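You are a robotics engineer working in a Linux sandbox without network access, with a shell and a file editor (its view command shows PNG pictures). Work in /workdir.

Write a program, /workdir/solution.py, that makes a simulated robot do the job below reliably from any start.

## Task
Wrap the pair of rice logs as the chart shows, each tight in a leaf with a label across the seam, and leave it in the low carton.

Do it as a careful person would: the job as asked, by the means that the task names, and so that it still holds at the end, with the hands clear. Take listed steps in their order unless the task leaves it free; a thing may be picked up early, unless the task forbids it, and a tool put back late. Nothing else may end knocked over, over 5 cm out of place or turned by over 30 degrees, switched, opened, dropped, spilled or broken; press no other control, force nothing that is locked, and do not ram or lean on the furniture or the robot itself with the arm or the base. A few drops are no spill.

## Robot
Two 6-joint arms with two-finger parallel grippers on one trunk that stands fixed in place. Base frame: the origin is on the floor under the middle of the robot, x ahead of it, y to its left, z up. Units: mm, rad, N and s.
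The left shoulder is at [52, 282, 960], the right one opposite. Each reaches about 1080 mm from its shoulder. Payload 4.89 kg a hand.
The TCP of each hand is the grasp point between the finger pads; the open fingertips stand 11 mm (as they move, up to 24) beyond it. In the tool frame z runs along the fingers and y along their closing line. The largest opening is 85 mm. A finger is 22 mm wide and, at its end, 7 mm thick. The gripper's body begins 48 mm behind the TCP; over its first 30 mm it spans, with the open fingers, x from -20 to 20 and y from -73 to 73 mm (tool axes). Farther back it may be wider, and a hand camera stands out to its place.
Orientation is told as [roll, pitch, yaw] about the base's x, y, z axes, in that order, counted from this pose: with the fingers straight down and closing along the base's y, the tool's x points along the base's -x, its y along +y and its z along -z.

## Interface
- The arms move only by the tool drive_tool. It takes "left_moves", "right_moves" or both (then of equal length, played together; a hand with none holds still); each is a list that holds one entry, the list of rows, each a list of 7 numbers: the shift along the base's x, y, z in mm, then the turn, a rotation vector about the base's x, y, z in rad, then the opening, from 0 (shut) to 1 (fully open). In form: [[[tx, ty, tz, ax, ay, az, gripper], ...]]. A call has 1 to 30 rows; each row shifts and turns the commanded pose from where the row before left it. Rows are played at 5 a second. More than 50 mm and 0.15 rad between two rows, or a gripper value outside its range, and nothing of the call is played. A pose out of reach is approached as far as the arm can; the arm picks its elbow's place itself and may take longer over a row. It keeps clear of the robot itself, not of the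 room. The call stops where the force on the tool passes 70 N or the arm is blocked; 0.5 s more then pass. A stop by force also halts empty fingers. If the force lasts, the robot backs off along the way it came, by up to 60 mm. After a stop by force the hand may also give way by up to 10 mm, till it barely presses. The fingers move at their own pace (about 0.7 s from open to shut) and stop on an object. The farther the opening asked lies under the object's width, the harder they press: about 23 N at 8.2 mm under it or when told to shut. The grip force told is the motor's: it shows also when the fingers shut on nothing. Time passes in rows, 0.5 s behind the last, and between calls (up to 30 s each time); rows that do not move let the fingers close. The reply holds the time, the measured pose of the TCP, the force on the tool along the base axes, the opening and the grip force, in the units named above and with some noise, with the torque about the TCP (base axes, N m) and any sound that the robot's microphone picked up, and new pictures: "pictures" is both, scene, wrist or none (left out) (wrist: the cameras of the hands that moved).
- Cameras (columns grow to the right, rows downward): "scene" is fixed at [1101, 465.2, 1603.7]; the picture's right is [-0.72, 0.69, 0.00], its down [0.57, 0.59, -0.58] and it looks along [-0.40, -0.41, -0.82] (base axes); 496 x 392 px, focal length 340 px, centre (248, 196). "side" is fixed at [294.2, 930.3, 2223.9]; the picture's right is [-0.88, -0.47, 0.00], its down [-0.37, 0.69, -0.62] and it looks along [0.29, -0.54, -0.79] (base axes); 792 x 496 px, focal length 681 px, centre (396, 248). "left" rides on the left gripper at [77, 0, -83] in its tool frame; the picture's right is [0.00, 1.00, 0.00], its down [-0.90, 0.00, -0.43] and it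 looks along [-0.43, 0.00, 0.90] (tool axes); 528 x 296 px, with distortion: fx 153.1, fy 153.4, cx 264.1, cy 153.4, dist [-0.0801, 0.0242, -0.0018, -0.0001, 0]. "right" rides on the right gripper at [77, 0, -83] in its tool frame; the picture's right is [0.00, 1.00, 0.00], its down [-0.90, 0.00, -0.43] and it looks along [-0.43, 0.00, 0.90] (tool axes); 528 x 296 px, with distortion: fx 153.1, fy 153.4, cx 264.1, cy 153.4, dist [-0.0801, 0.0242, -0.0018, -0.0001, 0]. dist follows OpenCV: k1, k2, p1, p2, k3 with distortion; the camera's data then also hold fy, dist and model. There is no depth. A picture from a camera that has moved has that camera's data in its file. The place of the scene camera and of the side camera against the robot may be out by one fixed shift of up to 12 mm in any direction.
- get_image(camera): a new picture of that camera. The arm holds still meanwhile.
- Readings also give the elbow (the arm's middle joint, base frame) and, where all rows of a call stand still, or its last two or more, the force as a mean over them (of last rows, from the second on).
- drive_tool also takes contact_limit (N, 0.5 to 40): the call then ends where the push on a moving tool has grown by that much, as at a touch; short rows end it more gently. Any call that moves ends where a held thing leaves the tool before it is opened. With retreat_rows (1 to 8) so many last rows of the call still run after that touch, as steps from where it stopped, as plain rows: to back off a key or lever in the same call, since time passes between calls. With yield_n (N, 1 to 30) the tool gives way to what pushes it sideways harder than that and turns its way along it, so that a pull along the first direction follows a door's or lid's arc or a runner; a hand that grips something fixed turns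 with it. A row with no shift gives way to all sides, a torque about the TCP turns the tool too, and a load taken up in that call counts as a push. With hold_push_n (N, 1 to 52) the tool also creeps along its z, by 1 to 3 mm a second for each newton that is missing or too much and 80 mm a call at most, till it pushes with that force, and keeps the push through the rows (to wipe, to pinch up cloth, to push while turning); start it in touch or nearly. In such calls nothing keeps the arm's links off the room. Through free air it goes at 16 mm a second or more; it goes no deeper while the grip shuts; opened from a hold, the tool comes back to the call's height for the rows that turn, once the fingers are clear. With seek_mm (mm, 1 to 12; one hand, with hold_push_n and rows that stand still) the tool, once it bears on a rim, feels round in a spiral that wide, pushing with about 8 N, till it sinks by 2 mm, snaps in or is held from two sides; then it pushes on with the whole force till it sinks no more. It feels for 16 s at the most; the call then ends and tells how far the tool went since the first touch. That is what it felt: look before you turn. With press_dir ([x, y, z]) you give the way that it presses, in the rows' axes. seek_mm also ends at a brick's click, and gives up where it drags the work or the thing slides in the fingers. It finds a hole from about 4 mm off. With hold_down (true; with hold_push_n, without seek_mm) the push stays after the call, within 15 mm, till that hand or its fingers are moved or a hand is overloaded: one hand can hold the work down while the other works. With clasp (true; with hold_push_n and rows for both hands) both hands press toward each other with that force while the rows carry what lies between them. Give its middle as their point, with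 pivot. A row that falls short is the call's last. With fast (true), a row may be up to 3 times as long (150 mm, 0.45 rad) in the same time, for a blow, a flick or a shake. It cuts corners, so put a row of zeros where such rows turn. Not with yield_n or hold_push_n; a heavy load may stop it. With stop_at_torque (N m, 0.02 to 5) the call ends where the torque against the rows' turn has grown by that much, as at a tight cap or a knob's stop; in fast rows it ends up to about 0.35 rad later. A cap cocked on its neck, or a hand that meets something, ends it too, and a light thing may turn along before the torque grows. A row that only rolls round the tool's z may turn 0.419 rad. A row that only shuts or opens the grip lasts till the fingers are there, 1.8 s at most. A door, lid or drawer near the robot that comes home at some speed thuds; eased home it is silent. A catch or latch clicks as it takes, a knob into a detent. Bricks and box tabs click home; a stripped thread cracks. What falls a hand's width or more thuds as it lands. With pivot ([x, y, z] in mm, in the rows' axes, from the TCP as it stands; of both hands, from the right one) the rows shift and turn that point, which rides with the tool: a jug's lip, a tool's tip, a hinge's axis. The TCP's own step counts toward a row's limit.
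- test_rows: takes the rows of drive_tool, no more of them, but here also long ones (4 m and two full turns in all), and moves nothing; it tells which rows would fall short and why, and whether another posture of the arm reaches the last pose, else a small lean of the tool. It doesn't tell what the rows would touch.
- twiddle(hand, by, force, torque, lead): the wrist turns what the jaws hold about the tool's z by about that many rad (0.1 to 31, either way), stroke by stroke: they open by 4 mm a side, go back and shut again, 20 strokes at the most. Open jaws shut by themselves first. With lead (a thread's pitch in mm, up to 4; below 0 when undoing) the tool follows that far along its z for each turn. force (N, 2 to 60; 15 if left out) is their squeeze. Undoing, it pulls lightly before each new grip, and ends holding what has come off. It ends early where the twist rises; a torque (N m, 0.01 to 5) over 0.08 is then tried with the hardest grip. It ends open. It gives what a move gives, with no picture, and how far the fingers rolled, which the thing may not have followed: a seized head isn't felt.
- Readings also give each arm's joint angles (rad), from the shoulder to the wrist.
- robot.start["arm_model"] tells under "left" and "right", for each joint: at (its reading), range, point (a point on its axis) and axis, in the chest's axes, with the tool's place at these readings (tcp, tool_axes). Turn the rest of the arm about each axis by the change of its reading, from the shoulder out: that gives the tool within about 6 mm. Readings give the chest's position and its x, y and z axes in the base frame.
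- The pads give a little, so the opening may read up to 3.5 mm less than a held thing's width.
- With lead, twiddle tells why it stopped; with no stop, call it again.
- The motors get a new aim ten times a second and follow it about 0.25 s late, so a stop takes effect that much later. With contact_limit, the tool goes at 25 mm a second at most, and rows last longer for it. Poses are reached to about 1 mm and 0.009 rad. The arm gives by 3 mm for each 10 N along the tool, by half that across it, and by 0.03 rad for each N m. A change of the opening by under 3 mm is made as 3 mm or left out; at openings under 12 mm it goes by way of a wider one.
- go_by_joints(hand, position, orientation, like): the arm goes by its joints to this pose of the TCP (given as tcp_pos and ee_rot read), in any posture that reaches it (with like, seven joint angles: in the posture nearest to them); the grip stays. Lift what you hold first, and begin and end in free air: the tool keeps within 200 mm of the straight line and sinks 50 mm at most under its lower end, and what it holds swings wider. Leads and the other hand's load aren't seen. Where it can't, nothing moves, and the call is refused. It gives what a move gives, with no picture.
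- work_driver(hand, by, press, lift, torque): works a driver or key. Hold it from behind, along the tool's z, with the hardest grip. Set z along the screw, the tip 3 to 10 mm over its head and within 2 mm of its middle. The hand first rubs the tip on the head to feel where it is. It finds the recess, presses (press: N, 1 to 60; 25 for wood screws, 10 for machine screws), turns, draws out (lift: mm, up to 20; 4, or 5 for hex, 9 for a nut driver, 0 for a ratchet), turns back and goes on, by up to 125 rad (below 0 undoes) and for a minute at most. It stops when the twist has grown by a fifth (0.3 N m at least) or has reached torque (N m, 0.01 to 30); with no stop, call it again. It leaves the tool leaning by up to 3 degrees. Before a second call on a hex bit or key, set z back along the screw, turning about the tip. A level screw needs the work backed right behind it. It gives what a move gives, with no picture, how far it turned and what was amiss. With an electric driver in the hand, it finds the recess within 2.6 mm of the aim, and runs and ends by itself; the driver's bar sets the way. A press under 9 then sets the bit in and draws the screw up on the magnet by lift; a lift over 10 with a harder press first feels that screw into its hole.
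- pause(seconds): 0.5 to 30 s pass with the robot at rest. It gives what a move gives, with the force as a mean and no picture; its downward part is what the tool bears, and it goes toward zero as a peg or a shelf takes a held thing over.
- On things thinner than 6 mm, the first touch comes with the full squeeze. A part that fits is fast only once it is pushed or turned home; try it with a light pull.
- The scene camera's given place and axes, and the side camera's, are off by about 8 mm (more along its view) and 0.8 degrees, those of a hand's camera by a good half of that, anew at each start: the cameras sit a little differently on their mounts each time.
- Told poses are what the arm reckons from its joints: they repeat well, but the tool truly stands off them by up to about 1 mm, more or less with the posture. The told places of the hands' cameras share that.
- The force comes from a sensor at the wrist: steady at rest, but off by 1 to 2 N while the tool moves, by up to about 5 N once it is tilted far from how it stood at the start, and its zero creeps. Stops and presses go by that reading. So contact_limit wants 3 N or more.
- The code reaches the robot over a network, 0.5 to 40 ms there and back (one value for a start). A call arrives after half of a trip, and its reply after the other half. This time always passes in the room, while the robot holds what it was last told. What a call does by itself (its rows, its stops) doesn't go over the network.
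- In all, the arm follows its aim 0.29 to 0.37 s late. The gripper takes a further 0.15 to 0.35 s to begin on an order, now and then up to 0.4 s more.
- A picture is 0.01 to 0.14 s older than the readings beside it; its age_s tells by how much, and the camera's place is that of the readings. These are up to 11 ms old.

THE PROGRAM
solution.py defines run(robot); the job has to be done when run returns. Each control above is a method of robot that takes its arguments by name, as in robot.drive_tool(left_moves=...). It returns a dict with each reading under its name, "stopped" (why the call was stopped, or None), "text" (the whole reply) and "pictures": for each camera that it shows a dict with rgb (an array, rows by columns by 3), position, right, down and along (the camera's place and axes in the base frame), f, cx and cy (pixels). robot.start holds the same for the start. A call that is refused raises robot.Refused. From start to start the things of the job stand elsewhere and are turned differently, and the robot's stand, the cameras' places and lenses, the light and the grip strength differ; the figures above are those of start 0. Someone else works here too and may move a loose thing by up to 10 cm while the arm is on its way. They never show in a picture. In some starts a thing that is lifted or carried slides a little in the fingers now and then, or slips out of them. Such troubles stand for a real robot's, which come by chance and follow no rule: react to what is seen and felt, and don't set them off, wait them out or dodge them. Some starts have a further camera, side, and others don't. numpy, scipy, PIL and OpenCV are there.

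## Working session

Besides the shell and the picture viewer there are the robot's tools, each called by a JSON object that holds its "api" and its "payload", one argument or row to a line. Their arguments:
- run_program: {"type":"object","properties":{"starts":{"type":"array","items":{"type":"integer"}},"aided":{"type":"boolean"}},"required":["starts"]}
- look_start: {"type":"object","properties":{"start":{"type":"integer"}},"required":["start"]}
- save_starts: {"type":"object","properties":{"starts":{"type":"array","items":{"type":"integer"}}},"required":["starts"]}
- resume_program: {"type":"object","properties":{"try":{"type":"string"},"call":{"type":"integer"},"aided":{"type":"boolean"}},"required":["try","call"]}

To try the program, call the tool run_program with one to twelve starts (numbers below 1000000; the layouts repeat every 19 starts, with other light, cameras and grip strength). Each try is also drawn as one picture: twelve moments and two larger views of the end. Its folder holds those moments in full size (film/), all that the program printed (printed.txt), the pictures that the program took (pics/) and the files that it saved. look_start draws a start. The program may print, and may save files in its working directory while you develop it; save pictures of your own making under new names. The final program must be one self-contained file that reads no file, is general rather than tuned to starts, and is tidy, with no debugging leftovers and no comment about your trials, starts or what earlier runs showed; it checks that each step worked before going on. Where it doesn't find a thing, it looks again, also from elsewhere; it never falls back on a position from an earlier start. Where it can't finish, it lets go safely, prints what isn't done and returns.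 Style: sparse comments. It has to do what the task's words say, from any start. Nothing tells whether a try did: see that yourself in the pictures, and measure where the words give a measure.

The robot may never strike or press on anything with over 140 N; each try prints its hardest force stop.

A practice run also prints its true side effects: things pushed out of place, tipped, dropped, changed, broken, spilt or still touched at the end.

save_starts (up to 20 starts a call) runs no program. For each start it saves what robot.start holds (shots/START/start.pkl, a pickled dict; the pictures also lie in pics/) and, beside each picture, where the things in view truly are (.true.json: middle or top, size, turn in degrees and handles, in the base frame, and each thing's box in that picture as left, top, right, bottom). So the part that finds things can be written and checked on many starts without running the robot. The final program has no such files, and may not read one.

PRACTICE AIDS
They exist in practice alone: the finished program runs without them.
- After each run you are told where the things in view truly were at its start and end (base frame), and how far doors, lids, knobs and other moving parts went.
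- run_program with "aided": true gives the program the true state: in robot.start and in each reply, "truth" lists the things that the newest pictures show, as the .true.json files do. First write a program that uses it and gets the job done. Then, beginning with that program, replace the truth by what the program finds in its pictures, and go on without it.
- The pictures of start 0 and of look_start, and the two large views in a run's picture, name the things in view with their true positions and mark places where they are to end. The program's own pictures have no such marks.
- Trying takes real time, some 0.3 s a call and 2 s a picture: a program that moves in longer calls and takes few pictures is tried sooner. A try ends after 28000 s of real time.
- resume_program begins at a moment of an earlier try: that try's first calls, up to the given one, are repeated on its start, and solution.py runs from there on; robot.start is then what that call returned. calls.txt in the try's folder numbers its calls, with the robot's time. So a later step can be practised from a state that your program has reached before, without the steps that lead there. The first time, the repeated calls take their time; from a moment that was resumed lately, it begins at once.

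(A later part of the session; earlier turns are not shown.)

```bash
cd /workdir; cat dev/core.py
```

```text
import itertools

import cv2
import numpy as np
from scipy.optimize import least_squares
from scipy.spatial.transform import Rotation as Rot

UP = np.array([0.0, 0.0, 1.0])
TOOL_DOWN = np.diag([-1.0, 1.0, -1.0])

# Arm geometry, mm.
PLANE_OFFSET, WRIST_LINK, HAND_LENGTH, ARM_REACH = 134.0, 100.0, 242.0, 802.0
FULL_OPEN = 85.0

# The things of the job, mm.
TABLE_Z, BOARD_Z = 740.0, 765.0
CRUISE_Z = 900.0

# Where the hands first look, over the table's left and right halves.
WORK_SPOT, PACKING_SPOT = np.array([780, 170, BOARD_Z]), np.array([850, -230, BOARD_Z])


class Trouble(Exception):
    """A step did not work."""


class Stopped(Trouble):
    """The robot ended a move early."""


def unit(v):
    v = np.asarray(v, float)
    return v / np.linalg.norm(v)


def rot(axis, deg):
    return Rot.from_rotvec(unit(axis) * np.radians(deg)).as_matrix()


def sin(deg):
    return np.sin(np.radians(deg))


def cos(deg):
    return np.cos(np.radians(deg))


def heading(v):
    return np.degrees(np.arctan2(v[1], v[0]))


def wrap(deg, period=360):
    return (deg + period / 2) % period - period / 2


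def tool_axes(z, x):
    z = unit(z)
    x = unit(x - z * (x @ z))
    return np.column_stack([x, np.cross(z, x), z])


def tip_length(width):
    """How far the fingertips stand beyond the TCP."""
    return np.sqrt(57.5 ** 2 - (width / 2 - 5.5) ** 2) - 33


def backed(pose, distance):
    return pose[0] - distance * pose[1][:, 2], pose[1]


def raised(pose, height):
    return pose[0] + height * UP, pose[1]


class Frame:
    """A level frame: u ahead, v to its left, heights from the origin."""

    def __init__(self, origin, yaw):
        self.o, self.yaw = np.array(origin, float), yaw
        self.u = np.array([cos(yaw), sin(yaw), 0.0])
        self.v = np.cross(UP, self.u)
        self.axes = np.column_stack([self.u, self.v, UP])

    def at(self, a, b=0.0, h=0.0):
        return self.o + self.axes @ (a, b, h)

    def world(self, points):
        return self.o + np.asarray(points, float) @ self.axes.T

    def local(self, points):
        return (np.asarray(points, float) - self.o) @ self.axes

    def moved(self, a, b=0.0, turn=0.0):
        return Frame(self.at(a, b), self.yaw + turn)

    def toward(self, other, share):
        return Frame(self.o + (other.o - self.o) * share, self.yaw + wrap(other.yaw - self.yaw) * share)

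    def facing(self, yaw, period=180):
        """The same thing's frame, turned by whole periods to face as near that way as it can."""
        return Frame(self.o, yaw + wrap(self.yaw - yaw, period))

    def distance(self, other):
        return np.linalg.norm((other.o - self.o)[:2])


class Arm:
    def __init__(self, robot, name):
        self.robot, self.name = robot, name
        self.side = 1 if name == 'left' else -1
        self.shoulder = np.array(robot.start['chest position']) + robot.start['arm_model'][name]['point'][0]
        self.mount = np.zeros(6)
        self.reply = robot.start
        self.opening = min(FULL_OPEN, self.width)
        self.p, self.R = self.measured()

    def read(self, key):
        return np.array(self.reply[f'{self.name}_{key}'], float)

    @property
    def width(self):
        return float(self.read('gripper_width'))

    @property
    def holding(self):
        return self.read('gripper_force') > 1.5 and self.width > 25

    @property
    def pose(self):
        return self.p, self.R

    def measured(self):
        return self.read('tcp_pos'), Rot.from_euler('xyz', self.read('ee_rot')).as_matrix() @ TOOL_DOWN

    def _wrist(self, p, z):
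        """The last wrist link's direction, and the reach to spare, for a tool at p that points along z."""
        w = p - HAND_LENGTH * z - self.shoulder
        pan = heading(w) + self.side * np.degrees(np.arcsin(PLANE_OFFSET / np.hypot(*w[:2])))
        out = np.array([cos(pan), sin(pan), 0.0])
        link = unit(np.cross(z, np.cross(UP, out)))
        joint = w - WRIST_LINK * link
        return link, ARM_REACH - np.hypot(joint @ out, joint[2])

    def spare(self, *poses):
        return min(self._wrist(p, R[:, 2])[1] for p, R in (pose[:2] for pose in poses))

    def roll_of(self, p, R):
        home = -self._wrist(p, R[:, 2])[0]
        return np.degrees(np.arctan2(R[:, 0] @ np.cross(R[:, 2], home), R[:, 0] @ home))

    def rolled(self, p, z, roll):
        return p, tool_axes(z, rot(z, roll) @ -self._wrist(p, z)[0])

    def outward(self, p):
        return unit((p - self.shoulder) * (1, 1, 0))

    def reachable(self, p, R):
        """The pose, drawn toward the shoulder if it lies too far."""
        return p + min(0, self.spare((p, R))) * self.outward(p), R

    def path(self, way, step=45.0, turn=8.3, **options):
        """Goes through the poses (p, R[, opening]) in rows of at most so many mm and degrees."""
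        p, R, opening, rows = self.p, self.R, self.opening, []
        for pose in way:
            opening = pose[2] if len(pose) > 2 else opening
            shift, spin = pose[0] - p, Rot.from_matrix(pose[1] @ R.T).as_rotvec()
            n = max(1, int(np.ceil(max(np.linalg.norm(shift) / step, np.degrees(np.linalg.norm(spin)) / turn))))
            rows += [[float(v) for v in (*shift / n, *spin / n, opening / FULL_OPEN)]] * n
            p, R = pose[:2]
        for i in range(0, len(rows), 30):
            self.reply = self.robot.drive_tool(**{f'{self.name}_moves': [rows[i:i + 30]]}, **options)
            self.opening = rows[i:i + 30][-1][6] * FULL_OPEN
            if self.reply['stopped']:
                self.p, self.R = self.measured()
                raise Stopped(self.reply['stopped'])
        self.p, self.R = p, R

    def feel(self, pose, limit, slack):
        """Goes to the pose gently; a touch may end the move only within the slack of it."""
        try:
            self.path([pose], step=5, contact_limit=limit)
        except Stopped:
            if np.linalg.norm(self.p - pose[0]) > slack:
                raise

    def grip(self, opening):
        self.path([(self.p, self.R, opening)])

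    def clamp(self, opening, widest):
        self.grip(opening)
        if not self.holding or self.width > widest:
            raise Trouble(f'the {self.name} hand missed its grip')

    def route(self, pose, over=None):
        """Poses that lead up to a height, across without winding the wrist through its stop, and down."""
        p0, p1 = self.p.copy(), pose[0].copy()
        if over is not None:
            p0[2], p1[2] = max(p0[2], over), max(p1[2], over)
        r0, r1 = self.roll_of(p0, self.R), self.roll_of(p1, pose[1])
        z0, z1 = self.R[:, 2], pose[1][:, 2]
        n = int(max(np.linalg.norm(p1 - p0) / 42, np.hypot(r1 - r0, np.degrees(np.arccos(min(1, z0 @ z1)))) / 7)) + 1
        way = [(p0, self.R)] if p0[2] > self.p[2] else []
        way += [self.rolled(p0 + (p1 - p0) * t, unit(z0 + (z1 - z0) * t), r0 + (r1 - r0) * t)
                for t in np.linspace(0, 1, n + 1)[1:]]
        way = [self.reachable(*w) for w in way]
        return (way if p1[2] > pose[0][2] else way[:-1]) + [pose]

    def travel(self, pose, over=CRUISE_Z, opening=None):
        way = self.route(pose[:2], over)
        self.path(way if opening is None else [(*w, opening) for w in way])

    def park(self, opening=FULL_OPEN):
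        p = self.shoulder + (540, 15 * self.side, 20)
        if np.linalg.norm(p - self.p) > 10:
            self.travel(self.rolled(p, -UP, 0), opening=opening)

    def view(self, target, distance, roll=0.0, lean=0.0, beyond=0.0):
        """A pose that shows the target, leaning outward as far as the reach asks."""
        target = np.asarray(target, float)
        while True:
            z = sin(lean) * self.outward(target) - cos(lean) * UP
            p, R = self.rolled(target - distance * z, z, roll)
            pose = p - beyond * R[:, 0], R
            if self.spare(pose) > 10 or lean >= 50:
                return pose
            lean += 2.5
```

```bash
cd /workdir; cat dev/vis.py
```

```text
# ---------------------------------------------------------------- seeing

LEAF_LENGTH, LEAF_WIDTH = 165.0, 70.0
LOG_LENGTH, LOG_WIDTH = 58.0, 33.0
TRAY_Z, CARTON_Z = 744.0, 744.0
CARTON = (170.0, 140.0, 40.0)

# Linear mixes of red, green and blue that fall off at a thing's edge.
LEAFY, RICY, BLUISH, BROWNISH = (-1, 1, -0.2), (1, 0, 0), (-1, 0, 0.8), (0.8, 0, -1)


class Shot:
    """A hand camera's picture, balanced so that the table is white."""

    def __init__(self, arm, picture):
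        self.arm = arm
        self.position = np.array(picture['position'], float)
        self.axes = Rot.from_matrix(np.column_stack([picture[k] for k in ('right', 'down', 'along')])).as_matrix()
        self.focal = np.array([picture['f'], picture.get('fy', picture['f'])])
        self.centre = np.array([picture['cx'], picture['cy']]) + PIXEL
        self.dist = np.array(picture.get('dist', np.zeros(5)), float)
        rgb = picture['rgb'].astype(np.float32)
        pale = rgb[rgb.min(2) > 0.72 * rgb.max(2)]
        self.rgb = rgb / np.median(pale[pale[:, 1] >= np.percentile(pale[:, 1], 70)], 0)

    def camera(self, mount=None):
        mount = self.arm.mount if mount is None else mount
        return self.position + self.axes @ mount[:3], self.axes @ Rot.from_rotvec(mount[3:], degrees=True).as_matrix()

    def project(self, points, mount=None):
        eye, axes = self.camera(mount)
        c = (points - eye) @ axes
        x, y = np.moveaxis(np.clip(c[..., :2] / np.maximum(c[..., 2:], 1e-3), -4, 4), -1, 0)
        k1, k2, p1, p2, k3 = self.dist
        r2 = x * x + y * y
        gain = 1 + r2 * (k1 + r2 * (k2 + r2 * k3))
        bent = (x * gain + 2 * p1 * x * y + p2 * (r2 + 2 * x * x), y * gain + 2 * p2 * x * y + p1 * (r2 + 2 * y * y))
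        return np.stack(bent, -1) * self.focal + self.centre

    def sample(self, pixels):
        """Colours at a two-dimensional array of pixels; NaN outside the picture."""
        return cv2.remap(self.rgb, pixels.astype(np.float32), None, cv2.INTER_LINEAR, borderValue=(np.nan,) * 3)

    def colours(self, points):
        return self.sample(self.project(points))

    def plan(self, frame, a, b, h=0.0):
        """The colours on a level plane at one cell a millimetre, indexed [a, b], and the cells' places."""
        cells = np.stack(np.meshgrid(np.arange(*a), np.arange(*b), [h], indexing='ij'), -1)[:, :, 0]
        return self.colours(frame.world(cells)), cells


def shares(rgb):
    return np.moveaxis(rgb / (rgb.sum(-1, keepdims=True) + 0.05), -1, 0)


def is_green(rgb):
    r, g, b = shares(rgb)
    return (g - r > 0.035) & (g - b > 0.035)


def is_blue(rgb):
    r, g, b = shares(rgb)
    return (b - r > 0.15) & (b > g)


def is_brown(rgb):
    r, g, b = shares(rgb)
    return (r - b > 0.14) & (r - g > 0.04) & (g > b)


def is_label(rgb):
    r, g, b = shares(rgb)
    return (g - r < 0.015) & (np.abs(r - b) < 0.055) & (rgb[..., 2] > 0.33)


def patches(mask, cells, least, gap=3):
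    """The cells of each connected patch of at least so many cells, largest first."""
    kernel = np.ones((gap, gap), np.uint8)
    mask = cv2.morphologyEx(cv2.morphologyEx(mask.astype(np.uint8), cv2.MORPH_CLOSE, kernel), cv2.MORPH_OPEN, kernel)
    _, ids, stats, _ = cv2.connectedComponentsWithStats(mask)
    order = 1 + np.argsort(-stats[1:, cv2.CC_STAT_AREA])
    return [cells[ids == i] for i in order if stats[i, cv2.CC_STAT_AREA] >= least]


def rectangle(patch):
    """Middle, heading of the long side, length and width."""
    middle, (length, width), yaw = cv2.minAreaRect(patch[:, :2].astype(np.float32))
    if width > length:
        length, width, yaw = width, length, yaw + 90
    return np.array(middle), wrap(yaw, 180), length, width


def box(length, width, *heights):
    return np.array([(a * length / 2, b * width / 2, h) for h in heights for a in (-1, 1) for b in (-1, 1)])


def silhouette(shot, frame, corners):
    """The edges of a convex body's outline, in its own frame, with the inside on their left as the camera sees it."""
    eye, axes = shot.camera()
    c = (frame.world(corners) - eye) @ axes
    ring = corners[cv2.convexHull((c[:, :2] / c[:, 2:] * 1000).astype(np.float32), returnPoints=False)[::-1, 0]]
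    return list(zip(ring, np.roll(ring, -1, 0)))


def search(shot, guess, marks, score, reach, turns):
    """The frame near the guess at whose marks the colours score best, and that score."""
    for step in (4, 1):
        shifts = np.stack(np.meshgrid(*[np.arange(-reach, reach + 1, step)] * 2, [0]), -1).reshape(-1, 3) @ guess.axes.T
        tries = []
        for turn in range(-turns, turns + 1, step):
            turned = guess.moved(0, 0, turn)
            scores = score(shot.colours(turned.world(marks(turned)) + shifts[:, None]))
            tries.append((scores.max() - abs(turn) * 1e-4, Frame(guess.o + shifts[scores.argmax()], turned.yaw)))
        best, guess = max(tries, key=lambda pair: pair[0])
        reach = turns = 4
    return guess, best


def edge_points(shot, frame, edges, mix, span):
    """For points along the edges: the points, the nearby pixels where the mix falls off most, the normals."""
    points, ahead = [], []
    for start, end in edges:
        length = np.linalg.norm(end - start)
        for t in np.arange(2.0, length - 1.9, 2.5):
            points.append(start + (end - start) * t / length)
            ahead.append(start + (end - start) * (t + 1) / length)
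    points = np.array(points)
    pixels = shot.project(frame.world(points))
    along = shot.project(frame.world(ahead)) - pixels
    normals = along[:, ::-1] * (-1, 1) / (np.linalg.norm(along, axis=1, keepdims=True) + 1e-9)
    offsets = np.arange(-span - 1.5, span + 1.6, 0.25)
    rgb = shot.sample(pixels[:, None] + offsets[:, None] * normals[:, None])
    profile = np.nan_to_num(rgb) @ np.array(mix, float)
    fall = profile[:, :-8] - profile[:, 8:]
    peak = fall.max(1, keepdims=True)
    near = np.abs(np.arange(fall.shape[1]) - fall.argmax(1)[:, None]) <= 6
    weight = np.maximum(fall - 0.5 * peak, 0) * near + 1e-9
    found = pixels + normals * (weight @ offsets[4:-4] / weight.sum(1))[:, None]
    good = np.isfinite(rgb).all((1, 2)) & (peak[:, 0] > 0.05)
    return points[good], found[good], normals[good], len(points)


def align(shots, frames, outline, mix, spans=(6, 3, 2), calibrate=False):
    """Fits the frames, and if asked the camera's mount, to the edges. Also tells the share of edge that fits."""
    arm = shots[0].arm
    for span in spans:
        seen = [(shot, i, *edge_points(shot, frame, outline(shot, frame), mix, span))
                for shot in shots for i, frame in enumerate(frames)]
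        count = 3 * len(frames)

        def misses(x):
            mount = x[count + 1:] if calibrate else None
            moved = [frame.moved(*x[3 * i:3 * i + 3]) for i, frame in enumerate(frames)]
            out = [((shot.project(moved[i].world(points), mount) - found) * normals).sum(1) + x[count]
                   for shot, i, points, found, normals, _ in seen]
            return np.concatenate(out + [x[:count] / 20, x[count:count + 1], x[count + 1:] / MOUNT_SPREAD[:len(x) - count - 1]])

        x = np.r_[np.zeros(count + 1), arm.mount if calibrate else []]
        x = least_squares(misses, x, loss='cauchy', f_scale=span / 4).x
        fitting = np.sum(np.abs(misses(x)[:-len(x)]) < 1.2) / sum(s[-1] for s in seen)
        frames = [frame.moved(*x[3 * i:3 * i + 3]) for i, frame in enumerate(frames)]
        if calibrate:
            arm.mount = x[count + 1:]
    align.grow = x[count]
    return frames, fitting


MOUNT_SPREAD = np.array([8.0, 8.0, 8.0, 1.0, 1.0, 1.0])
PIXEL = -0.5
ON_BOARD = Frame((0, 0, BOARD_Z), 0)


def leaf_outline(shot, frame):
    return silhouette(shot, frame, box(LEAF_LENGTH, LEAF_WIDTH, 0.5))


def spot_leaves(shot):
    """Open leaves, each by its middle, from left to right."""
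    rgb, cells = shot.plan(ON_BOARD, (600, 1050), (-350, 500))
    leaves = []
    for patch in patches(is_green(rgb), cells, 6000, 5):
        middle, yaw, length, width = rectangle(patch)
        if abs(length - LEAF_LENGTH) < 25 and abs(width - LEAF_WIDTH) < 15:
            leaves.append(Frame((*middle, BOARD_Z), yaw))
    return sorted(leaves, key=lambda leaf: -leaf.o[1])


def is_rice(rgb):
    r, g, b = shares(rgb)
    return (r - b > 0.018) & (g - b > 0.012) & (np.abs(r - g) < 0.03) & (rgb[..., 0] > 0.3)


def prism(radius, length, height, sides=16):
    """A roll that lies across its frame, its axis at the given height."""
    turns = np.arange(0.5, sides) * 360 / sides
    return np.array([(radius * sin(t), b, height + radius * cos(t)) for t in turns for b in (-length / 2, length / 2)])


def log_outline(shot, frame):
    return silhouette(shot, frame, prism(17.3, LOG_LENGTH - 4, LOG_WIDTH / 2, 8))


def spot_logs(shot, frame, a, b):
    """Bare logs within bounds in the frame, each by a frame on its support whose u runs across it."""
    rgb, cells = shot.plan(frame, a, b, LOG_WIDTH / 2 + 2)
    logs = []
    for patch in patches(is_rice(cv2.GaussianBlur(rgb, (0, 0), 1.2)), cells, 1100, 5):
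        middle, _, length, width = rectangle(patch)
        if 45 < length < 90 and 26 < width < 55:
            yaw = heading(np.linalg.eigh(np.cov(patch[:, :2].T))[1][:, 0])
            logs.append(Frame(frame.at(*middle), wrap(frame.yaw + yaw, 180)))
    return logs


def on_board(board, points, margin=0.0):
    return (np.abs(board.local(points)[..., :2]) < np.array(BOARD) / 2 - margin).all(-1)


def supported(shot, board, thing):
    """Slides a log or roll along the line of sight until it lies on the board, or else as low as the tray."""
    eye, middle = shot.camera()[0], thing.at(0, 0, ROLL_RADIUS)
    for z in (BOARD_Z, TRAY_Z):
        place = eye + (middle - eye) * (z + ROLL_RADIUS - eye[2]) / (middle[2] - eye[2]) - ROLL_RADIUS * UP
        if on_board(board, place):
            break
    return Frame(place, thing.yaw)


def spot_board(shot, guess):
    (board,), fitting = align([shot], [guess], lambda shot, frame: silhouette(shot, frame, box(*BOARD, 0, TABLE_Z - BOARD_Z)),
                              BROWNISH, (12, 6, 3, 2))
    spot_board.fit = fitting
    return board if fitting > 0.5 else None


def carton_outline(shot, frame):
    return silhouette(shot, frame, box(*CARTON[:2], 0, CARTON[2]))


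def spot_carton(shot, board):
    """The carton, by a frame on the table whose u runs along it."""
    rgb, cells = shot.plan(Frame((0, 0, TABLE_Z), 0), (560, 1000), (-560, 200), CARTON[2] - 5)
    for patch in patches(is_brown(rgb) & ~on_board(board, cells, -15), cells, 14000, 9):
        middle, yaw, length, width = rectangle(patch)
        if abs(length - CARTON[0]) < 35 and abs(width - CARTON[1]) < 35:
            fits = [align([shot], [Frame((*middle, TABLE_Z), yaw + turn)], carton_outline, BROWNISH, (9, 5, 2))
                    for turn in (0, 90)]
            (carton,), fitting = max(fits, key=lambda fit: fit[1])
            spot_carton.fit = [f[1] for f in fits]
            if fitting > 0.5:
                return carton


BOARD = (180.0, 270.0)
LABEL_LENGTH, LABEL_WIDTH = 62.0, 28.0
LABEL_SLOPE, LABEL_TOP, LABEL_PLACES = 52.7, 858.0 - TABLE_Z, (27.0, -27.0)
PLATE_EDGE, PLATE_HALF = 40.5, 64.0


def on_plate(s, b):
    """A point so far down the labels' slope, in the holder's frame, whose origin is under the labels' tops."""
    return np.array([s * cos(LABEL_SLOPE), b, LABEL_TOP - s * sin(LABEL_SLOPE)])


def holder_outline(places):
    ring = [(75, PLATE_HALF), (PLATE_EDGE, PLATE_HALF)]
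    for b in places:
        near, far = b + LABEL_WIDTH / 2, b - LABEL_WIDTH / 2
        ring += [(PLATE_EDGE, near), (LABEL_LENGTH, near), (LABEL_LENGTH, far), (PLATE_EDGE, far)]
    ring = [on_plate(*p) for p in ring + [(PLATE_EDGE, -PLATE_HALF), (75, -PLATE_HALF)]]
    return lambda shot, frame: list(zip(ring, ring[1:]))


def spot_blue(shot):
    """The label holder's rough place, from its dark blue."""
    rgb, cells = shot.plan(Frame((0, 0, TABLE_Z), 0), (720, 1250), (-600, 150), 45)
    found = patches(is_blue(rgb) & (rgb[..., 1] < 0.56 * rgb[..., 2]), cells, 3000, 7)
    return Frame((*found[0].mean(0)[:2], TABLE_Z), 70).moved(-69, -35) if found else None


def spot_holder(shot, guess):
    """The holder's frame and the places on it that still have a label."""
    blue = [on_plate(s, b) for s in (45, 56, 71) for b in (-58, -48, -7, 7, 48, 58)]
    blue += [on_plate(71, b) for b in (-27, 27)] + [(a, 55, 10) for a in (70, 105, 140)] + [(143, 25, 10)]
    clear = [on_plate(s, b) for s in (20, 35) for b in (-58, -48, -7, 7, 48, 58)] + [on_plate(48, -71)]
    clear += [(a, 78, 5) for a in (90, 115, 140)] + [(168, b, 5) for b in (-20, 20, 50)]
    feet = np.array([[on_plate(s, b + off) for s in (46, 56) for off in (-9, 0, 9)] for b in LABEL_PLACES])

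    def score(hits):
        bare = hits[:, -12:].reshape(-1, 2, 6).sum(2)
        body = hits[:, :len(blue)].sum(1) - hits[:, len(blue):-12].sum(1)
        return body - bare.min(1) - np.minimum(bare.max(1), 7 - bare.max(1))

    marks = np.vstack([blue, clear, *feet])
    holder, _ = search(shot, guess, lambda frame: marks, lambda rgb: score(is_blue(rgb)), 48, 48)
    places = [b for b, n in zip(LABEL_PLACES, is_blue(shot.colours(holder.world(feet))).sum(1)) if n < 3]
    (holder,), fitting = align([shot], [holder], holder_outline(places), BLUISH, (4, 3, 2))
    return (holder, places) if fitting > 0.55 and places else None


ROLL_RADIUS, LABEL_ARC = 18.2, 186.0


def rear_outline(shot, frame, grow=0.0):
    """A roll's outline without its front, where the leaf's tail may lie."""
    edges = silhouette(shot, frame, prism(ROLL_RADIUS + grow, LEAF_WIDTH + 2 * grow, 17.8))
    return [(p, q) for p, q in edges if p[0] + q[0] < 1.2 * ROLL_RADIUS]


def roll_outline(shot, frame):
    return silhouette(shot, frame, prism(ROLL_RADIUS + 0.3, LEAF_WIDTH, 17.8))


def spread(edges, count):
    """So many points, evenly along the edges."""
    starts, ends = np.array(edges).swapaxes(0, 1)
    lengths = np.linalg.norm(ends - starts, axis=1)
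    along = (np.arange(count) + 0.5) / count * lengths.sum()
    i = np.searchsorted(lengths.cumsum(), along)
    return ends[i] + (starts - ends)[i] * ((lengths.cumsum()[i] - along) / lengths[i])[:, None]


def spot_roll(shot, guess, reach=28, turns=16):
    """The roll near the guess, by a frame on its support whose u runs across it."""
    def marks(frame):
        return np.vstack([spread(rear_outline(shot, frame, grow), 30) for grow in (-3.5, 3.5)])

    def score(rgb):
        green = is_green(rgb)
        return green[:, :30].mean(1) - green[:, 30:].mean(1)

    roll, best = search(shot, guess, marks, score, reach, turns)
    outline = rear_outline if tail_of(shot, roll) > 19 else roll_outline
    (roll,), fitting = align([shot], [roll], outline, LEAFY, (5, 3, 2))
    spot_roll.fit = best, fitting
    return roll if best > 0.55 and best + fitting > 1.0 else None


def spot_loose_roll(shot, board, packed):
    """A roll anywhere in view, other than the packed ones."""
    rgb, cells = shot.plan(ON_BOARD, (520, 975), (-560, 650), 8)
    for patch in patches(is_green(rgb), cells, 400, 5):
        if rectangle(patch)[2] < 115:
            guess = supported(shot, board, Frame((*patch.mean(0)[:2], BOARD_Z - 10), -90))
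            roll = spot_roll(shot, guess, 32, 88)
            if roll and all(roll.distance(other) > 20 for other in packed):
                return roll


def tail_of(shot, roll):
    """How far the leaf reaches ahead of the roll's middle."""
    leaf = is_green(shot.plan(roll, (12, 90), (-29, -17))[0]).mean(1) > 0.5
    return 12 + np.argmin(np.r_[leaf, False])


def label_turn(shot, roll):
    """How far the label's middle has gone past the roll's top, in degrees."""
    turns = np.arange(-63, 73, 3)
    rgb = shot.colours(roll.world([[(ROLL_RADIUS * sin(t), b, ROLL_RADIUS * (1 + cos(t))) for b in range(-8, 9, 2)]
                                   for t in turns]))
    label, leaf = (turns[test(rgb).mean(1) > 0.5] for test in (is_label, is_green))
    if len(label) < 3:
        return 180
    if len(leaf) < 2:
        return 0
    return label.max() - LABEL_ARC / 2 if leaf.mean() > label.mean() else label.min() + LABEL_ARC / 2


def label_outline(shot, frame):
    ring = np.array([(25, 14, 1.5), (0, 14, 0.3), (0, -14, 0.3), (25, -14, 1.5)], float)
    return list(zip(ring, ring[1:]))


def spot_label(shot, guess):
    """The free end of the label that lies on the board near the guess."""
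    marks = np.array([(a, b, 0.5) for a in (3, 12, 22) for b in (-11, 0, 11)]
                     + [(-3, b, 0) for b in (-10, 0, 10)] + [(a, b, 0) for a in (3, 12, 22) for b in (-17, 17)])

    def score(rgb):
        pale = is_label(rgb)
        return pale[:, :9].mean(1) - pale[:, 9:].mean(1)

    label, best = search(shot, guess, lambda frame: marks, score, 16, 20)
    (label,), fitting = align([shot], [label], label_outline, (0, 0, 1), (4, 3, 2))
    spot_label.fit = best, fitting
    return label if best > 0.7 and fitting > 0.5 else None
```

```bash
cd /workdir; cat dev/job.py
```

```text
# ---------------------------------------------------------------- poses

OVERHANG = 20.0
LOG_ON_LEAF = 111.0 - LEAF_LENGTH / 2
FOLD_DEPTH = 2.0

# Places along the lane in which a roll is wound, mm.
TUCK_X, REST_X, LABEL_TIP_X, END_X = -22.0, -45.0, 32.0, 30.0


def finger_pose(frame, a, h, tilt, opening, b=0.0, finger=1, camera=-1):
    """Puts the inner tip of the forward finger (1), or the point between the tips (0), at (a, b, h).

    The fingers close along u and point forward by tilt; the camera is on the left (1) or right (-1).
    """
    R = rot(frame.v, -tilt) @ tool_axes(-UP, camera * frame.v)
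    return frame.at(a, b, h) - R[:, 2] * tip_length(opening) - R[:, 1] * camera * finger * opening / 2, R, opening


def roll_pose(frame, x=0.0, up=0.0, turn=0.0, depth=FOLD_DEPTH):
    """Holds a roll by its sides at x, so far up, turned forward by turn, the tips depth past its axis."""
    return finger_pose(frame, x - depth * sin(turn), 17.3 + up - depth * cos(turn), -turn, 35.0, finger=0)[:2]


def watch_pose(roll):
    return roll_pose(roll.moved(0, -15), 20, 45)


def press_pose(leaf, a, h, lean):
    """Fingertips at a height over the leaf, side by side across it."""
    R = tool_axes(leaf.u * sin(lean) - UP * cos(lean), -leaf.u)
    return leaf.at(a, 0, h + 11 * abs(sin(lean))) - tip_length(44) * R[:, 2], R


def log_pose(log, tilt, up=0.0):
    """Holds the log by its ends."""
    R = tool_axes(log.u * sin(tilt) - UP * cos(tilt), -log.u)
    return log.at(0, 0, LOG_WIDTH / 2 + up) - (8.5 + tilt / 10) * R[:, 2], R


def pinch_pose(holder, place, skew, back=0.0):
    """Pinches the top of the label at that place, or stands so far back from it."""
    R = tool_axes(holder.u * cos(LABEL_SLOPE) - UP * sin(LABEL_SLOPE), holder.v) @ rot((0, 1, 0), -skew)
    return holder.world(on_plate(7 - back, place)) - tip_length(0) * R[:, 2], R


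def label_pose(lane, x, h, skew):
    """Shut fingertips at (x, h) that point back along the lane and hold a label glue up."""
    R = finger_pose(lane, x, h, -55, 0, finger=0, camera=1)[1] @ rot((0, 1, 0), -skew)
    return lane.at(x, 0, h + 11 * sin(skew) * cos(55)) - tip_length(0) * R[:, 2], R


def leaned(pose, axis, angle, pivot):
    turn = rot(axis, angle)
    return pivot + turn @ (pose[0] - pivot), turn @ pose[1]


def within_reach(arm, make, angles=np.arange(0, 36, 1.0), spare=6):
    """The first angle at which the arm reaches all the poses that make gives."""
    for angle in angles:
        if arm.spare(*make(angle)) >= spare:
            return angle
    raise Trouble('out of reach')


# ---------------------------------------------------------------- the job

def lies_on(log, leaf):
    a, b, h = leaf.local(log.o)
    return abs(a) < 65 and abs(b) < 22 and abs(h) < 5


def well_laid(log, leaf):
    a, b, _ = leaf.local(log.o)
    return abs(a - LOG_ON_LEAF) < 3.5 and abs(b) < 6 and abs(wrap(log.yaw - leaf.yaw, 180)) < 5


class Job:
    def __init__(self, robot):
        self.robot = robot
        self.left, self.right = Arm(robot, 'left'), Arm(robot, 'right')
        self.packed = {}
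        self.skew = None

    def note(self, tag, arm=None, lane=None):
        pass

    # Looking

    def look(self, arm, tag=''):
        return Shot(arm, self.robot.get_image(camera=arm.name)['pictures'][arm.name])

    def find(self, arm, name, spot, first, target):
        """What spot finds from the first pose or, failing that, from other sides."""
        distance = np.linalg.norm(first[0] - target) + 40
        for pose in (first, arm.view(target, distance, 35), arm.view(target, distance, -35, 10)):
            arm.travel(pose, over=None if np.linalg.norm(pose[0] - arm.p) < 130 else CRUISE_Z, opening=FULL_OPEN)
            found = spot(self.look(arm, name))
            if found:
                return found
        raise Trouble(f'the {name} is not in sight')

    def calibrate(self, arm, overview, leaves):
        """Fits the hand camera's mount to the leaves as seen from several sides."""
        shots = [overview]
        for roll in (-85, 0, 85):
            arm.travel(arm.view((leaves[0].o + leaves[1].o) / 2, 130, roll, 10, 25), over=None)
            shots.append(self.look(arm, 'cal'))
        leaves, fitting = align(shots, leaves, leaf_outline, LEAFY, (12, 6, 3, 2), calibrate=True)
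        self.note('cal %.2f' % fitting)
        if fitting < 0.5:
            raise Trouble('the views of the leaves do not agree')
        return leaves

    def survey(self):
        def pair(shot):
            leaves = spot_leaves(shot)
            return (shot, leaves) if len(leaves) == 2 else None
        left, right = self.left, self.right
        right.park()
        overview, leaves = self.find(left, 'pair of leaves', pair, left.view(WORK_SPOT, 280), WORK_SPOT)
        leaves = self.calibrate(left, overview, leaves)
        guess = leaves[0].toward(leaves[1], 0.5).moved(BOARD[0] / 2 + OVERHANG - LEAF_LENGTH / 2)
        self.board = spot_board(overview, guess) or guess
        self.note('board %s %.1f fit %.2f' % (guess.local(self.board.o), self.board.yaw - guess.yaw, spot_board.fit))
        left.park()
        pose = right.view(PACKING_SPOT, 290, 0, 15)
        right.travel(pose, opening=FULL_OPEN)
        self.calibrate(right, self.look(right, 'survey'), leaves)
        self.carton = self.find(right, 'carton', lambda shot: spot_carton(shot, self.board), pose, PACKING_SPOT)
        self.holder = self.find(right, 'label holder', spot_blue, pose, PACKING_SPOT)
        self.see_holder()
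        right.park()

    def take_stock(self, spot, name):
        """Looks over the board and the tray."""
        middle = self.board.at(-20, 110)
        return self.find(self.left, name, spot, self.left.view(middle, 270), middle)

    def see_holder(self):
        arm = self.right
        for _ in range(3):
            target = self.holder.world(on_plate(31, 0)) + 90 * self.holder.u
            arm.path([raised(arm.pose, max(0, 920 - arm.p[2]))])
            holder, self.labels = self.find(arm, 'next label', lambda shot: spot_holder(shot, self.holder),
                                            arm.view(target, 70, 0, 15), target)
            moved, self.holder = holder.distance(self.holder), holder
            if moved < 25:
                break

    def see_bed(self, arm, leaf):
        """The leaf as it lies now, and the log on it."""
        def spot(shot):
            leaves = [found.facing(leaf.yaw) for found in spot_leaves(shot) if found.distance(leaf) < 12] or [leaf]
            (seen,), fitting = align([shot], leaves[:1], leaf_outline, LEAFY)
            logs = spot_logs(shot, seen, (-100, 110), (-70, 70))
            self.note('bed fit %.2f' % fitting)
            if logs and fitting > 0.35:
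                return seen, align([shot], logs[:1], log_outline, RICY, (5, 3))[0][0]
        return self.find(arm, 'leaf with its log', spot, arm.view(leaf.at(20), 100), leaf.at(20))

    def see_roll(self, guess):
        """The roll near the guess, and the picture of it."""
        def spot(shot):
            roll = spot_roll(shot, guess)
            if roll and tail_of(shot, roll) > 70 or spot_logs(shot, guess, (-70, 70), (-60, 60)):
                raise Trouble('the leaf has come open')
            return roll and (roll, shot)
        roll, shot = self.find(self.left, 'roll', spot, self.left.reachable(*watch_pose(guess)), guess.o)
        self.note('roll', roll, shot)
        return roll, shot

    # The log on its leaf

    def lay_log(self, log, leaf):
        arm, bed = self.left, leaf.moved(LOG_ON_LEAF)
        if not on_board(self.board, bed.o, 30):
            bed = leaf.moved(-LOG_ON_LEAF)
        bed = bed.facing(0)
        tilt = within_reach(arm, lambda t: (raised(log_pose(log, t), 75), raised(log_pose(bed, t), 75)))

        def spot(shot):
            found = min(spot_logs(shot, log, (-130, 130), (-130, 130)), key=log.distance, default=None)
            return found and align([shot], [supported(shot, self.board, found)], log_outline, RICY, (5, 3))[0][0]

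        for _ in range(4):
            seen = self.find(arm, 'log', spot, raised(log_pose(log, tilt), 70), log.o)
            moved, log = seen.distance(log), seen
            if moved < 12:
                break
        pose = log_pose(log, tilt)
        arm.travel(raised(pose, 38), over=None, opening=72)
        arm.feel(pose, 6, 3)
        arm.clamp(54, 62); self.note('log', arm)
        pose = log_pose(bed, tilt, 0.7)
        arm.path([raised(arm.pose, 12)], step=12)
        arm.travel(raised(pose, 20), over=pose[0][2] + 20)
        arm.path([raised(pose, 8)], step=12)
        arm.feel(pose, 4, 6)
        arm.grip(70)
        arm.path([raised(pose, 25), (*raised(pose, 60), FULL_OPEN)], step=25)

    def at_edge(self, leaf):
        a, b, _ = self.board.local(leaf.at(-LEAF_LENGTH / 2))
        return abs(a + BOARD[0] / 2 + OVERHANG) < 8 and abs(b) < 85 and abs(wrap(leaf.yaw - self.board.yaw)) < 8

    def drag_leaf(self, leaf, log):
        """Presses on the leaf beside the log and draws both to the board's near edge."""
        arm, ahead = self.left, leaf.local(log.o)[0]
        if ahead < 0 and abs(wrap(leaf.yaw + 180 - self.board.yaw)) < 125:
            leaf, ahead = leaf.moved(0, 0, 180), -ahead
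        home = self.board.moved(LEAF_LENGTH / 2 - BOARD[0] / 2 - OVERHANG, 65)
        spots = [a for a in range(-40, 71, 2) if abs(a - ahead) > 36 and on_board(self.board, leaf.at(a), 14)]
        if not spots:
            raise Trouble('the leaf has slid off the board')
        a = min(spots, key=abs)
        way = [leaf.toward(home, t) for t in np.linspace(0, 1, 13)]
        lean = within_reach(arm, lambda lean: [press_pose(frame, a, 10, lean) for frame in way])
        arm.travel(arm.reachable(*press_pose(leaf, a, 45, lean)), over=None, opening=44)
        arm.path([press_pose(leaf, a, 8, lean)], step=20)
        arm.feel(press_pose(leaf, a, -4, lean), 3, 8); self.note('press', arm)
        h = max(arm.p[2] - press_pose(leaf, a, 0, lean)[0][2], -3)
        arm.path([press_pose(frame, a, h, lean) for frame in way], step=8); self.note('dragged', arm)
        arm.path([arm.reachable(*raised(arm.pose, 50))], step=20)
        return home

    def make_bed(self, leaf, log):
        """Gets the leaf to hang over the board's edge with the log across it."""
        for _ in range(5):
            if not lies_on(log, leaf) or self.at_edge(leaf) and not well_laid(log, leaf):
                self.lay_log(log, leaf)
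            elif not self.at_edge(leaf):
                leaf = self.drag_leaf(leaf, log)
            leaf, log = self.see_bed(self.left, leaf)
            self.note('bed %s %.1f' % (leaf.local(log.o)[:2], wrap(log.yaw - leaf.yaw, 180)))
            if self.at_edge(leaf) and well_laid(log, leaf):
                return leaf, log
        raise Trouble('the log does not stay in its place on the leaf')

    # Rolling up

    def pinch_skew(self):
        """How far askew the fingers must take the next label to reach it."""
        return within_reach(self.right, lambda skew: [pinch_pose(self.holder, self.labels[0], skew, back) for back in (0, 50)])

    def choose_lane(self, tucker):
        """Where on the board, and which way, to roll: within reach and off any other leaf. Also the reach to spare."""
        options, skew = [], self.pinch_skew()
        limit = max([-BOARD[1] / 2] + [self.board.local(leaf.o)[1] + 44 for leaf in self.spare_leaves])
        for a, b, yaw in itertools.product(range(-36, 5, 4), range(12, 85, 8), range(-124, -84, 3)):
            lane = Frame(self.board.at(a, b), yaw)
            corners = self.board.local(lane.moved(5).world(box(116, 66, 0)))
            room = min(BOARD[0] / 2 - np.abs(corners[:, 0]).max(), BOARD[1] / 2 - corners[:, 1].max(),
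                       corners[:, 1].min() - limit)
            if room < 0 or abs(self.right.roll_of(*label_pose(lane, 150, 100, skew))) > 168:
                continue
            spare = min(self.left.spare(roll_pose(lane, -10, 30, -40), roll_pose(lane, END_X + 15, 0, 25), roll_pose(lane, END_X, 30)),
                        tucker.spare(roll_pose(lane, 85, 85), roll_pose(lane, 0, 15, 52), roll_pose(lane, 0, 30)))
            options.append((min(spare, 30) + min(room, 15), lane, spare))
        if not options:
            raise Trouble('there is no room to roll')
        return max(options, key=lambda option: option[0])[1:]

    def plan_fold(self, leaf):
        """The hand that folds this leaf, the tilt at which it reaches the log, and the lane."""
        def end(tilt):
            return [finger_pose(leaf, LOG_ON_LEAF, 15, tilt, 35, finger=0)]
        plans = []
        for arm in (self.left, self.right) if self.skew is None else (self.left,):
            lane, spare = self.choose_lane(arm)
            plans.append((min(spare, arm.spare(*end(0)) + 8, 10), arm, lane))
        _, arm, lane = max(plans, key=lambda plan: plan[0])
        return arm, within_reach(arm, end, spare=1), lane

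    def fold(self, arm, leaf, log, tilt):
        """Lifts the leaf's overhanging end with a fingertip, takes it over the log and pinches it to both sides."""
        edge = leaf.moved(-LEAF_LENGTH / 2)
        s = edge.local(log.o)[0] - 0.5

        def at(*where):
            return finger_pose(edge, *where)

        arm.travel(at(-30, 40, 45, 0), over=None, opening=0)
        arm.path([at(-15, -12, 45, 0), at(3, -13, 45, 0), at(12, 3, 45, 0), at(28, 24, 40, 0), at(s - 55, 38, 30, 0)], step=12)
        arm.grip(39)
        rise = 19.5 * sin(tilt)
        arm.path([at(s - 10, 39, 26, 39), at(s + 6, 37, 25, 39), at(s + 12, 35, 21, 39), at(s + 18.5, 27, 12, 39),
                  at(s + 19.5, 19 + rise, tilt, 39), at(s + 19.5, 17 - FOLD_DEPTH + rise, tilt, 39)], step=6, turn=4.6)
        arm.clamp(33, 39); self.note('fold', arm, edge.moved(s))

    def tuck(self, arm, leaf):
        """Carries the folded leaf to the lane and lays it down so that the short end goes under the log."""
        def at(*where):
            return roll_pose(self.lane, *where)
        arm.path([arm.reachable(arm.p + 10 * leaf.u + up * UP, arm.R) for up in (30, 70)], step=15)
        self.note('hung', arm, Frame((*arm.p[:2], BOARD_Z), leaf.yaw))
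        arm.travel(at(85, 85), over=None); self.note('hung', arm, self.lane)
        arm.path([at(85, 72), at(62, 66), at(44, 58), at(27, 44, 3)], step=8, turn=5.7); self.note('hung', arm, self.lane)
        arm.path([at(15, 30, 15), at(6, 20, 35), at(0, 15, 52)], step=8, turn=5.7); self.note('hung', arm, self.lane)
        arm.path([at(-2, 8, 50), at(-4, 3.5, 45), at(-6, -0.5, 38.7)], step=2); self.note('hung', arm, self.lane)
        arm.path([at(TUCK_X, -0.5, 38.7)], step=3); self.note('drawn', arm, self.lane)
        arm.grip(42); self.note('hung', arm, self.lane)
        clear = arm.p + 10 * UP + 14 * self.lane.u, arm.R
        arm.path([(arm.p + 3 * UP + self.lane.u, arm.R), clear, backed(clear, 25)], step=6)

    def roll_up(self, leaf, log):
        leaf, log = self.make_bed(leaf, log)
        arm, tilt, self.lane = self.plan_fold(leaf)
        self.note('lane %s %.0f %s %.0f' % (self.board.local(self.lane.o)[:2], self.lane.yaw, arm.name, tilt))
        if arm is self.right:
            self.left.park()
            leaf, log = self.see_bed(arm, leaf)
        self.fold(arm, leaf, log, tilt)
        self.tuck(arm, leaf)
        if arm is self.right:
            arm.park()
        return self.lane.moved(TUCK_X + 5)

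    def take(self, roll, turn, depth, opening):
        arm, pose = self.left, roll_pose(roll, 0, 0, turn, depth)
        arm.travel(backed(pose, 36), over=None, opening=46)
        arm.feel(pose, 7, 2.5)
        arm.clamp(opening, 41); self.note('take', arm)

    def turn(self, start, end, turns, depth):
        """Turns the held roll between two angles while it goes from one frame to the other."""
        count = int(max(abs(turns[1] - turns[0]) / 7, start.distance(end) / 6)) + 1
        self.left.path([roll_pose(start.toward(end, t), 0, 0, np.interp(t, (0, 1), turns), depth)
                        for t in np.linspace(0, 1, count + 1)[1:]])

    def release(self, arm):
        arm.grip(44)
        arm.path([backed(arm.pose, 30)], step=15)

    def stroke(self, roll, goal, turn=48):
        """Rolls on by one of the log's flats."""
        if abs(wrap(roll.yaw - goal.yaw)) < 4:
            roll = Frame(roll.o, goal.yaw)
        self.take(roll, -26 if turn else 0, 3.3, 34)
        self.turn(roll, goal, (-26, turn - 26) if turn else (0, 0), 3.3)
        self.release(self.left)
        return goal

    def tighten(self, roll):
        """Rolls on until only the leaf's last centimetre is left, and draws the roll back from the label's place."""
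        rest = self.lane.moved(REST_X)
        for _ in range(5):
            roll, shot = self.see_roll(roll)
            tail = tail_of(shot, roll)
            if tail > 36:
                roll = self.stroke(roll, Frame(roll.at(14), self.lane.yaw))
            elif tail > 20 or roll.distance(rest) > 8:
                roll = self.stroke(roll, rest, 48 if tail > 20 else 0)
            else:
                return roll
        raise Trouble('the roll does not turn')

    # The label

    def fetch_label(self):
        arm = self.right
        self.see_holder()
        skew = self.pinch_skew()

        def at(back):
            return pinch_pose(self.holder, self.labels[0], skew, back)

        arm.travel(at(50), over=920, opening=20)
        arm.path([at(20)], step=20)
        arm.feel(at(0), 6, 2)
        arm.grip(0); self.note('label skew %.0f' % skew, arm)
        face = self.holder.u * sin(LABEL_SLOPE) + UP * cos(LABEL_SLOPE)
        peeled = at(-12)[0] + 32 * face
        arm.path([arm.reachable(peeled + d * face, arm.R) for d in (0, 25)], step=8)
        self.labels, self.skew = self.labels[1:] or self.labels, skew

    def put_label(self, roll):
        """Holds the label on the board, glue up, sets the seam down on it and rolls on."""
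        left, right, lane = self.left, self.right, self.lane
        if self.skew is None:
            self.fetch_label()
        right.travel(label_pose(lane, LABEL_TIP_X + 90, 120, self.skew), over=960)
        right.path([label_pose(lane, LABEL_TIP_X + d, h, self.skew) for d, h in ((60, 60), (40, 40), (15, 15), (0, 7.5))], step=15)
        roll, shot = self.see_roll(roll)
        label = spot_label(shot, lane.moved(LABEL_TIP_X - 55))
        self.note('laid', label, shot)
        if label is None:
            self.skew = None
            raise Trouble('the label does not lie on the board')
        start = label.moved(3)
        self.take(roll, -23, 3.0, 33.3)
        left.path([roll_pose(roll, 0, 26, -37, 3.0), roll_pose(start, 11, 26, -37, 3.0)], step=10)
        self.note('hung', left, lane)
        left.path([roll_pose(start, d, h, -37, 3.0) for d, h in ((11, 21), (7, 14), (3, 7), (0, 0.3))], step=4)
        self.labelled, self.skew = True, None
        self.note('landed', left, lane)
        middle, end = start.moved(6), start.moved(17)
        self.turn(start, middle, (-37, -16), 3.0)
        right.path([raised(right.pose, 4)])
        right.grip(14); self.note('hung', left, lane)
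        right.path([(right.p + 20 * lane.u + 8 * UP, right.R)], step=2); self.note('hung', left, lane)
        right.path([(right.p + 100 * lane.u + 80 * UP, right.R)]); self.note('hung', left, lane)
        self.turn(middle, end, (-16, 20), 3.0); self.note('hung', left, lane)
        self.release(left)
        right.park()
        return end

    def wind(self, roll):
        """Rolls on until the label is wound on and lies on top."""
        for _ in range(10):
            roll, shot = self.see_roll(roll)
            if abs(label_turn(shot, roll)) < 25:
                return roll
            roll = self.stroke(roll, self.lane.moved(min(END_X, self.lane.local(roll.o)[0] + 14)))
        raise Trouble('the label does not come up')

    # The carton

    def carry(self, roll, goal, aim=None):
        """Takes the roll to the goal, which aim may correct from the view above it."""
        def pose(frame, lean):
            return leaned(roll_pose(frame, 0, 0, 0, 5.0), frame.u, lean, frame.at(0, 0, 17))
        roll = roll.facing(-90)
        arm = max((self.left, self.right), key=lambda arm: min(arm.spare(pose(roll, 0), pose(goal, 0)), 10))
        lean = within_reach(arm, lambda lean: [raised(pose(frame, lean), 45) for frame in (roll, goal)])
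        self.note('carry %s %.0f' % (arm.name, lean))
        if arm is self.right:
            self.left.park()
            roll = self.find(arm, 'roll', lambda shot: spot_roll(shot, roll), arm.reachable(*watch_pose(roll)), roll.o)
        here = pose(roll, lean)
        arm.travel(backed(here, 38), over=None, opening=48)
        arm.feel(here, 7, 2.5)
        arm.clamp(33.3, 41); self.note('take', arm)
        arm.path([raised(here, 12)], step=12)
        over = pose(goal, lean)[0][2] + TABLE_Z + CARTON[2] + 18 - goal.o[2]
        arm.travel(raised(pose(goal, lean), over - pose(goal, lean)[0][2]), over=over)
        there = pose(aim(self.look(arm, 'aim')) if aim else goal, lean)
        arm.travel(raised(there, over - there[0][2]), over=None)
        arm.feel(there, 4, 6)
        arm.grip(44)
        arm.path([backed(arm.pose, 30), arm.reachable(*raised(there, 70))], step=20)
        return arm

    def place(self, side):
        """Where a roll is to lie in the carton."""
        carton = self.carton.facing(-90, 90)
        return Frame(carton.at(27 * side, 0, CARTON_Z - TABLE_Z), carton.yaw)

    def pack(self, roll):
        side = -1 if 1 in self.packed else 1

        def aim(shot):
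            (near,), fitting = align([shot], [self.carton], carton_outline, BROWNISH, (6, 3, 2))
            self.note('aim %s %.2f' % (self.carton.local(near.o), fitting))
            self.carton = near if fitting > 0.3 else spot_carton(shot, self.board) or self.carton
            return self.place(side)

        arm = self.carry(roll, self.place(side), aim)
        place = self.place(side)
        roll, shot = self.find(arm, 'packed roll', lambda shot: (lambda roll: roll and (roll, shot))(spot_roll(shot, place, 16)),
                               arm.reachable(*raised(watch_pose(place), 25)), place.o)
        self.note('packed %s %s' % (place.local(roll.o), label_turn(shot, roll)), None, place)
        if abs(label_turn(shot, roll)) > 45:
            raise Trouble('the label is not up')
        self.packed[side] = roll
        if arm is self.right:
            arm.park()

    # The whole

    def let_go(self):
        """Sets down what the hands hold, but for a label, and takes them up."""
        for arm in (self.right, self.left):
            try:
                if arm.holding:
                    arm.feel(raised(arm.pose, TABLE_Z + 20 - arm.p[2]), 4, np.inf)
                if arm.width > 25 or arm is self.right and self.skew is None:
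                    arm.grip(min(FULL_OPEN, arm.width + 10))
                if arm.p[2] < CRUISE_Z:
                    arm.path([backed(arm.pose, 30)], step=15)
                    arm.path([arm.reachable(*raised(arm.pose, 50))], step=25)
            except Stopped:
                pass
        self.right.park(0 if self.skew is not None else FULL_OPEN)

    def wrap_log(self, leaves_left):
        """Takes one log to a roll with its seam beside the label's place, from whatever state it is in."""
        def spot(shot):
            leaves = spot_leaves(shot)
            if len(leaves) < leaves_left:
                return leaves, None, spot_loose_roll(shot, self.board, self.packed.values())
            logs = [supported(shot, self.board, log) for log in spot_logs(shot, Frame((0, 0, TRAY_Z), 0), (560, 975), (-200, 700))]
            leaves = align([shot], leaves, leaf_outline, LEAFY)[0]
            return logs and (leaves, min(logs, key=lambda log: (-log.o[2], log.o[0])), None)

        leaves, log, roll = self.take_stock(spot, 'log')
        if log:
            self.spare_leaves = leaves[1:]
            roll = self.roll_up(leaves[0].facing(self.board.yaw - 30), log)
        if roll is None:
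            raise Trouble('the leaf is not in sight')
        return self.tighten(roll.facing(self.lane.yaw))

    def find_roll(self):
        """Finds the labelled roll, wherever it has come to lie, and brings it to the lane."""
        def spot(shot):
            return spot_loose_roll(shot, self.board, self.packed.values())
        try:
            roll = self.take_stock(spot, 'roll')
            roll = self.see_roll(roll.facing(self.lane.yaw))[0]
        except Trouble:
            self.left.park()
            roll = self.find(self.right, 'roll', spot, self.right.view(self.carton.o, 200), self.carton.o)
        if abs(roll.o[2] - BOARD_Z) < 5 and roll.distance(self.lane) < 55 and abs(wrap(roll.yaw - self.lane.yaw)) < 20:
            return roll
        self.right.park()
        self.carry(roll, self.lane)
        self.right.park()
        return self.lane

    def make_roll(self, leaves_left):
        self.labelled = False
        for _ in range(6):
            try:
                roll = self.find_roll() if self.labelled else self.put_label(self.wrap_log(leaves_left))
                return self.pack(self.wind(roll))
            except Trouble as trouble:
                print('Trying again:', trouble)
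                self.note('trouble', None, getattr(self, 'lane', None))
                self.let_go()
        raise Trouble('too many tries')

    def run(self):
        self.survey()
        for leaves_left in (2, 1):
            self.make_roll(leaves_left)
        self.left.park()
```

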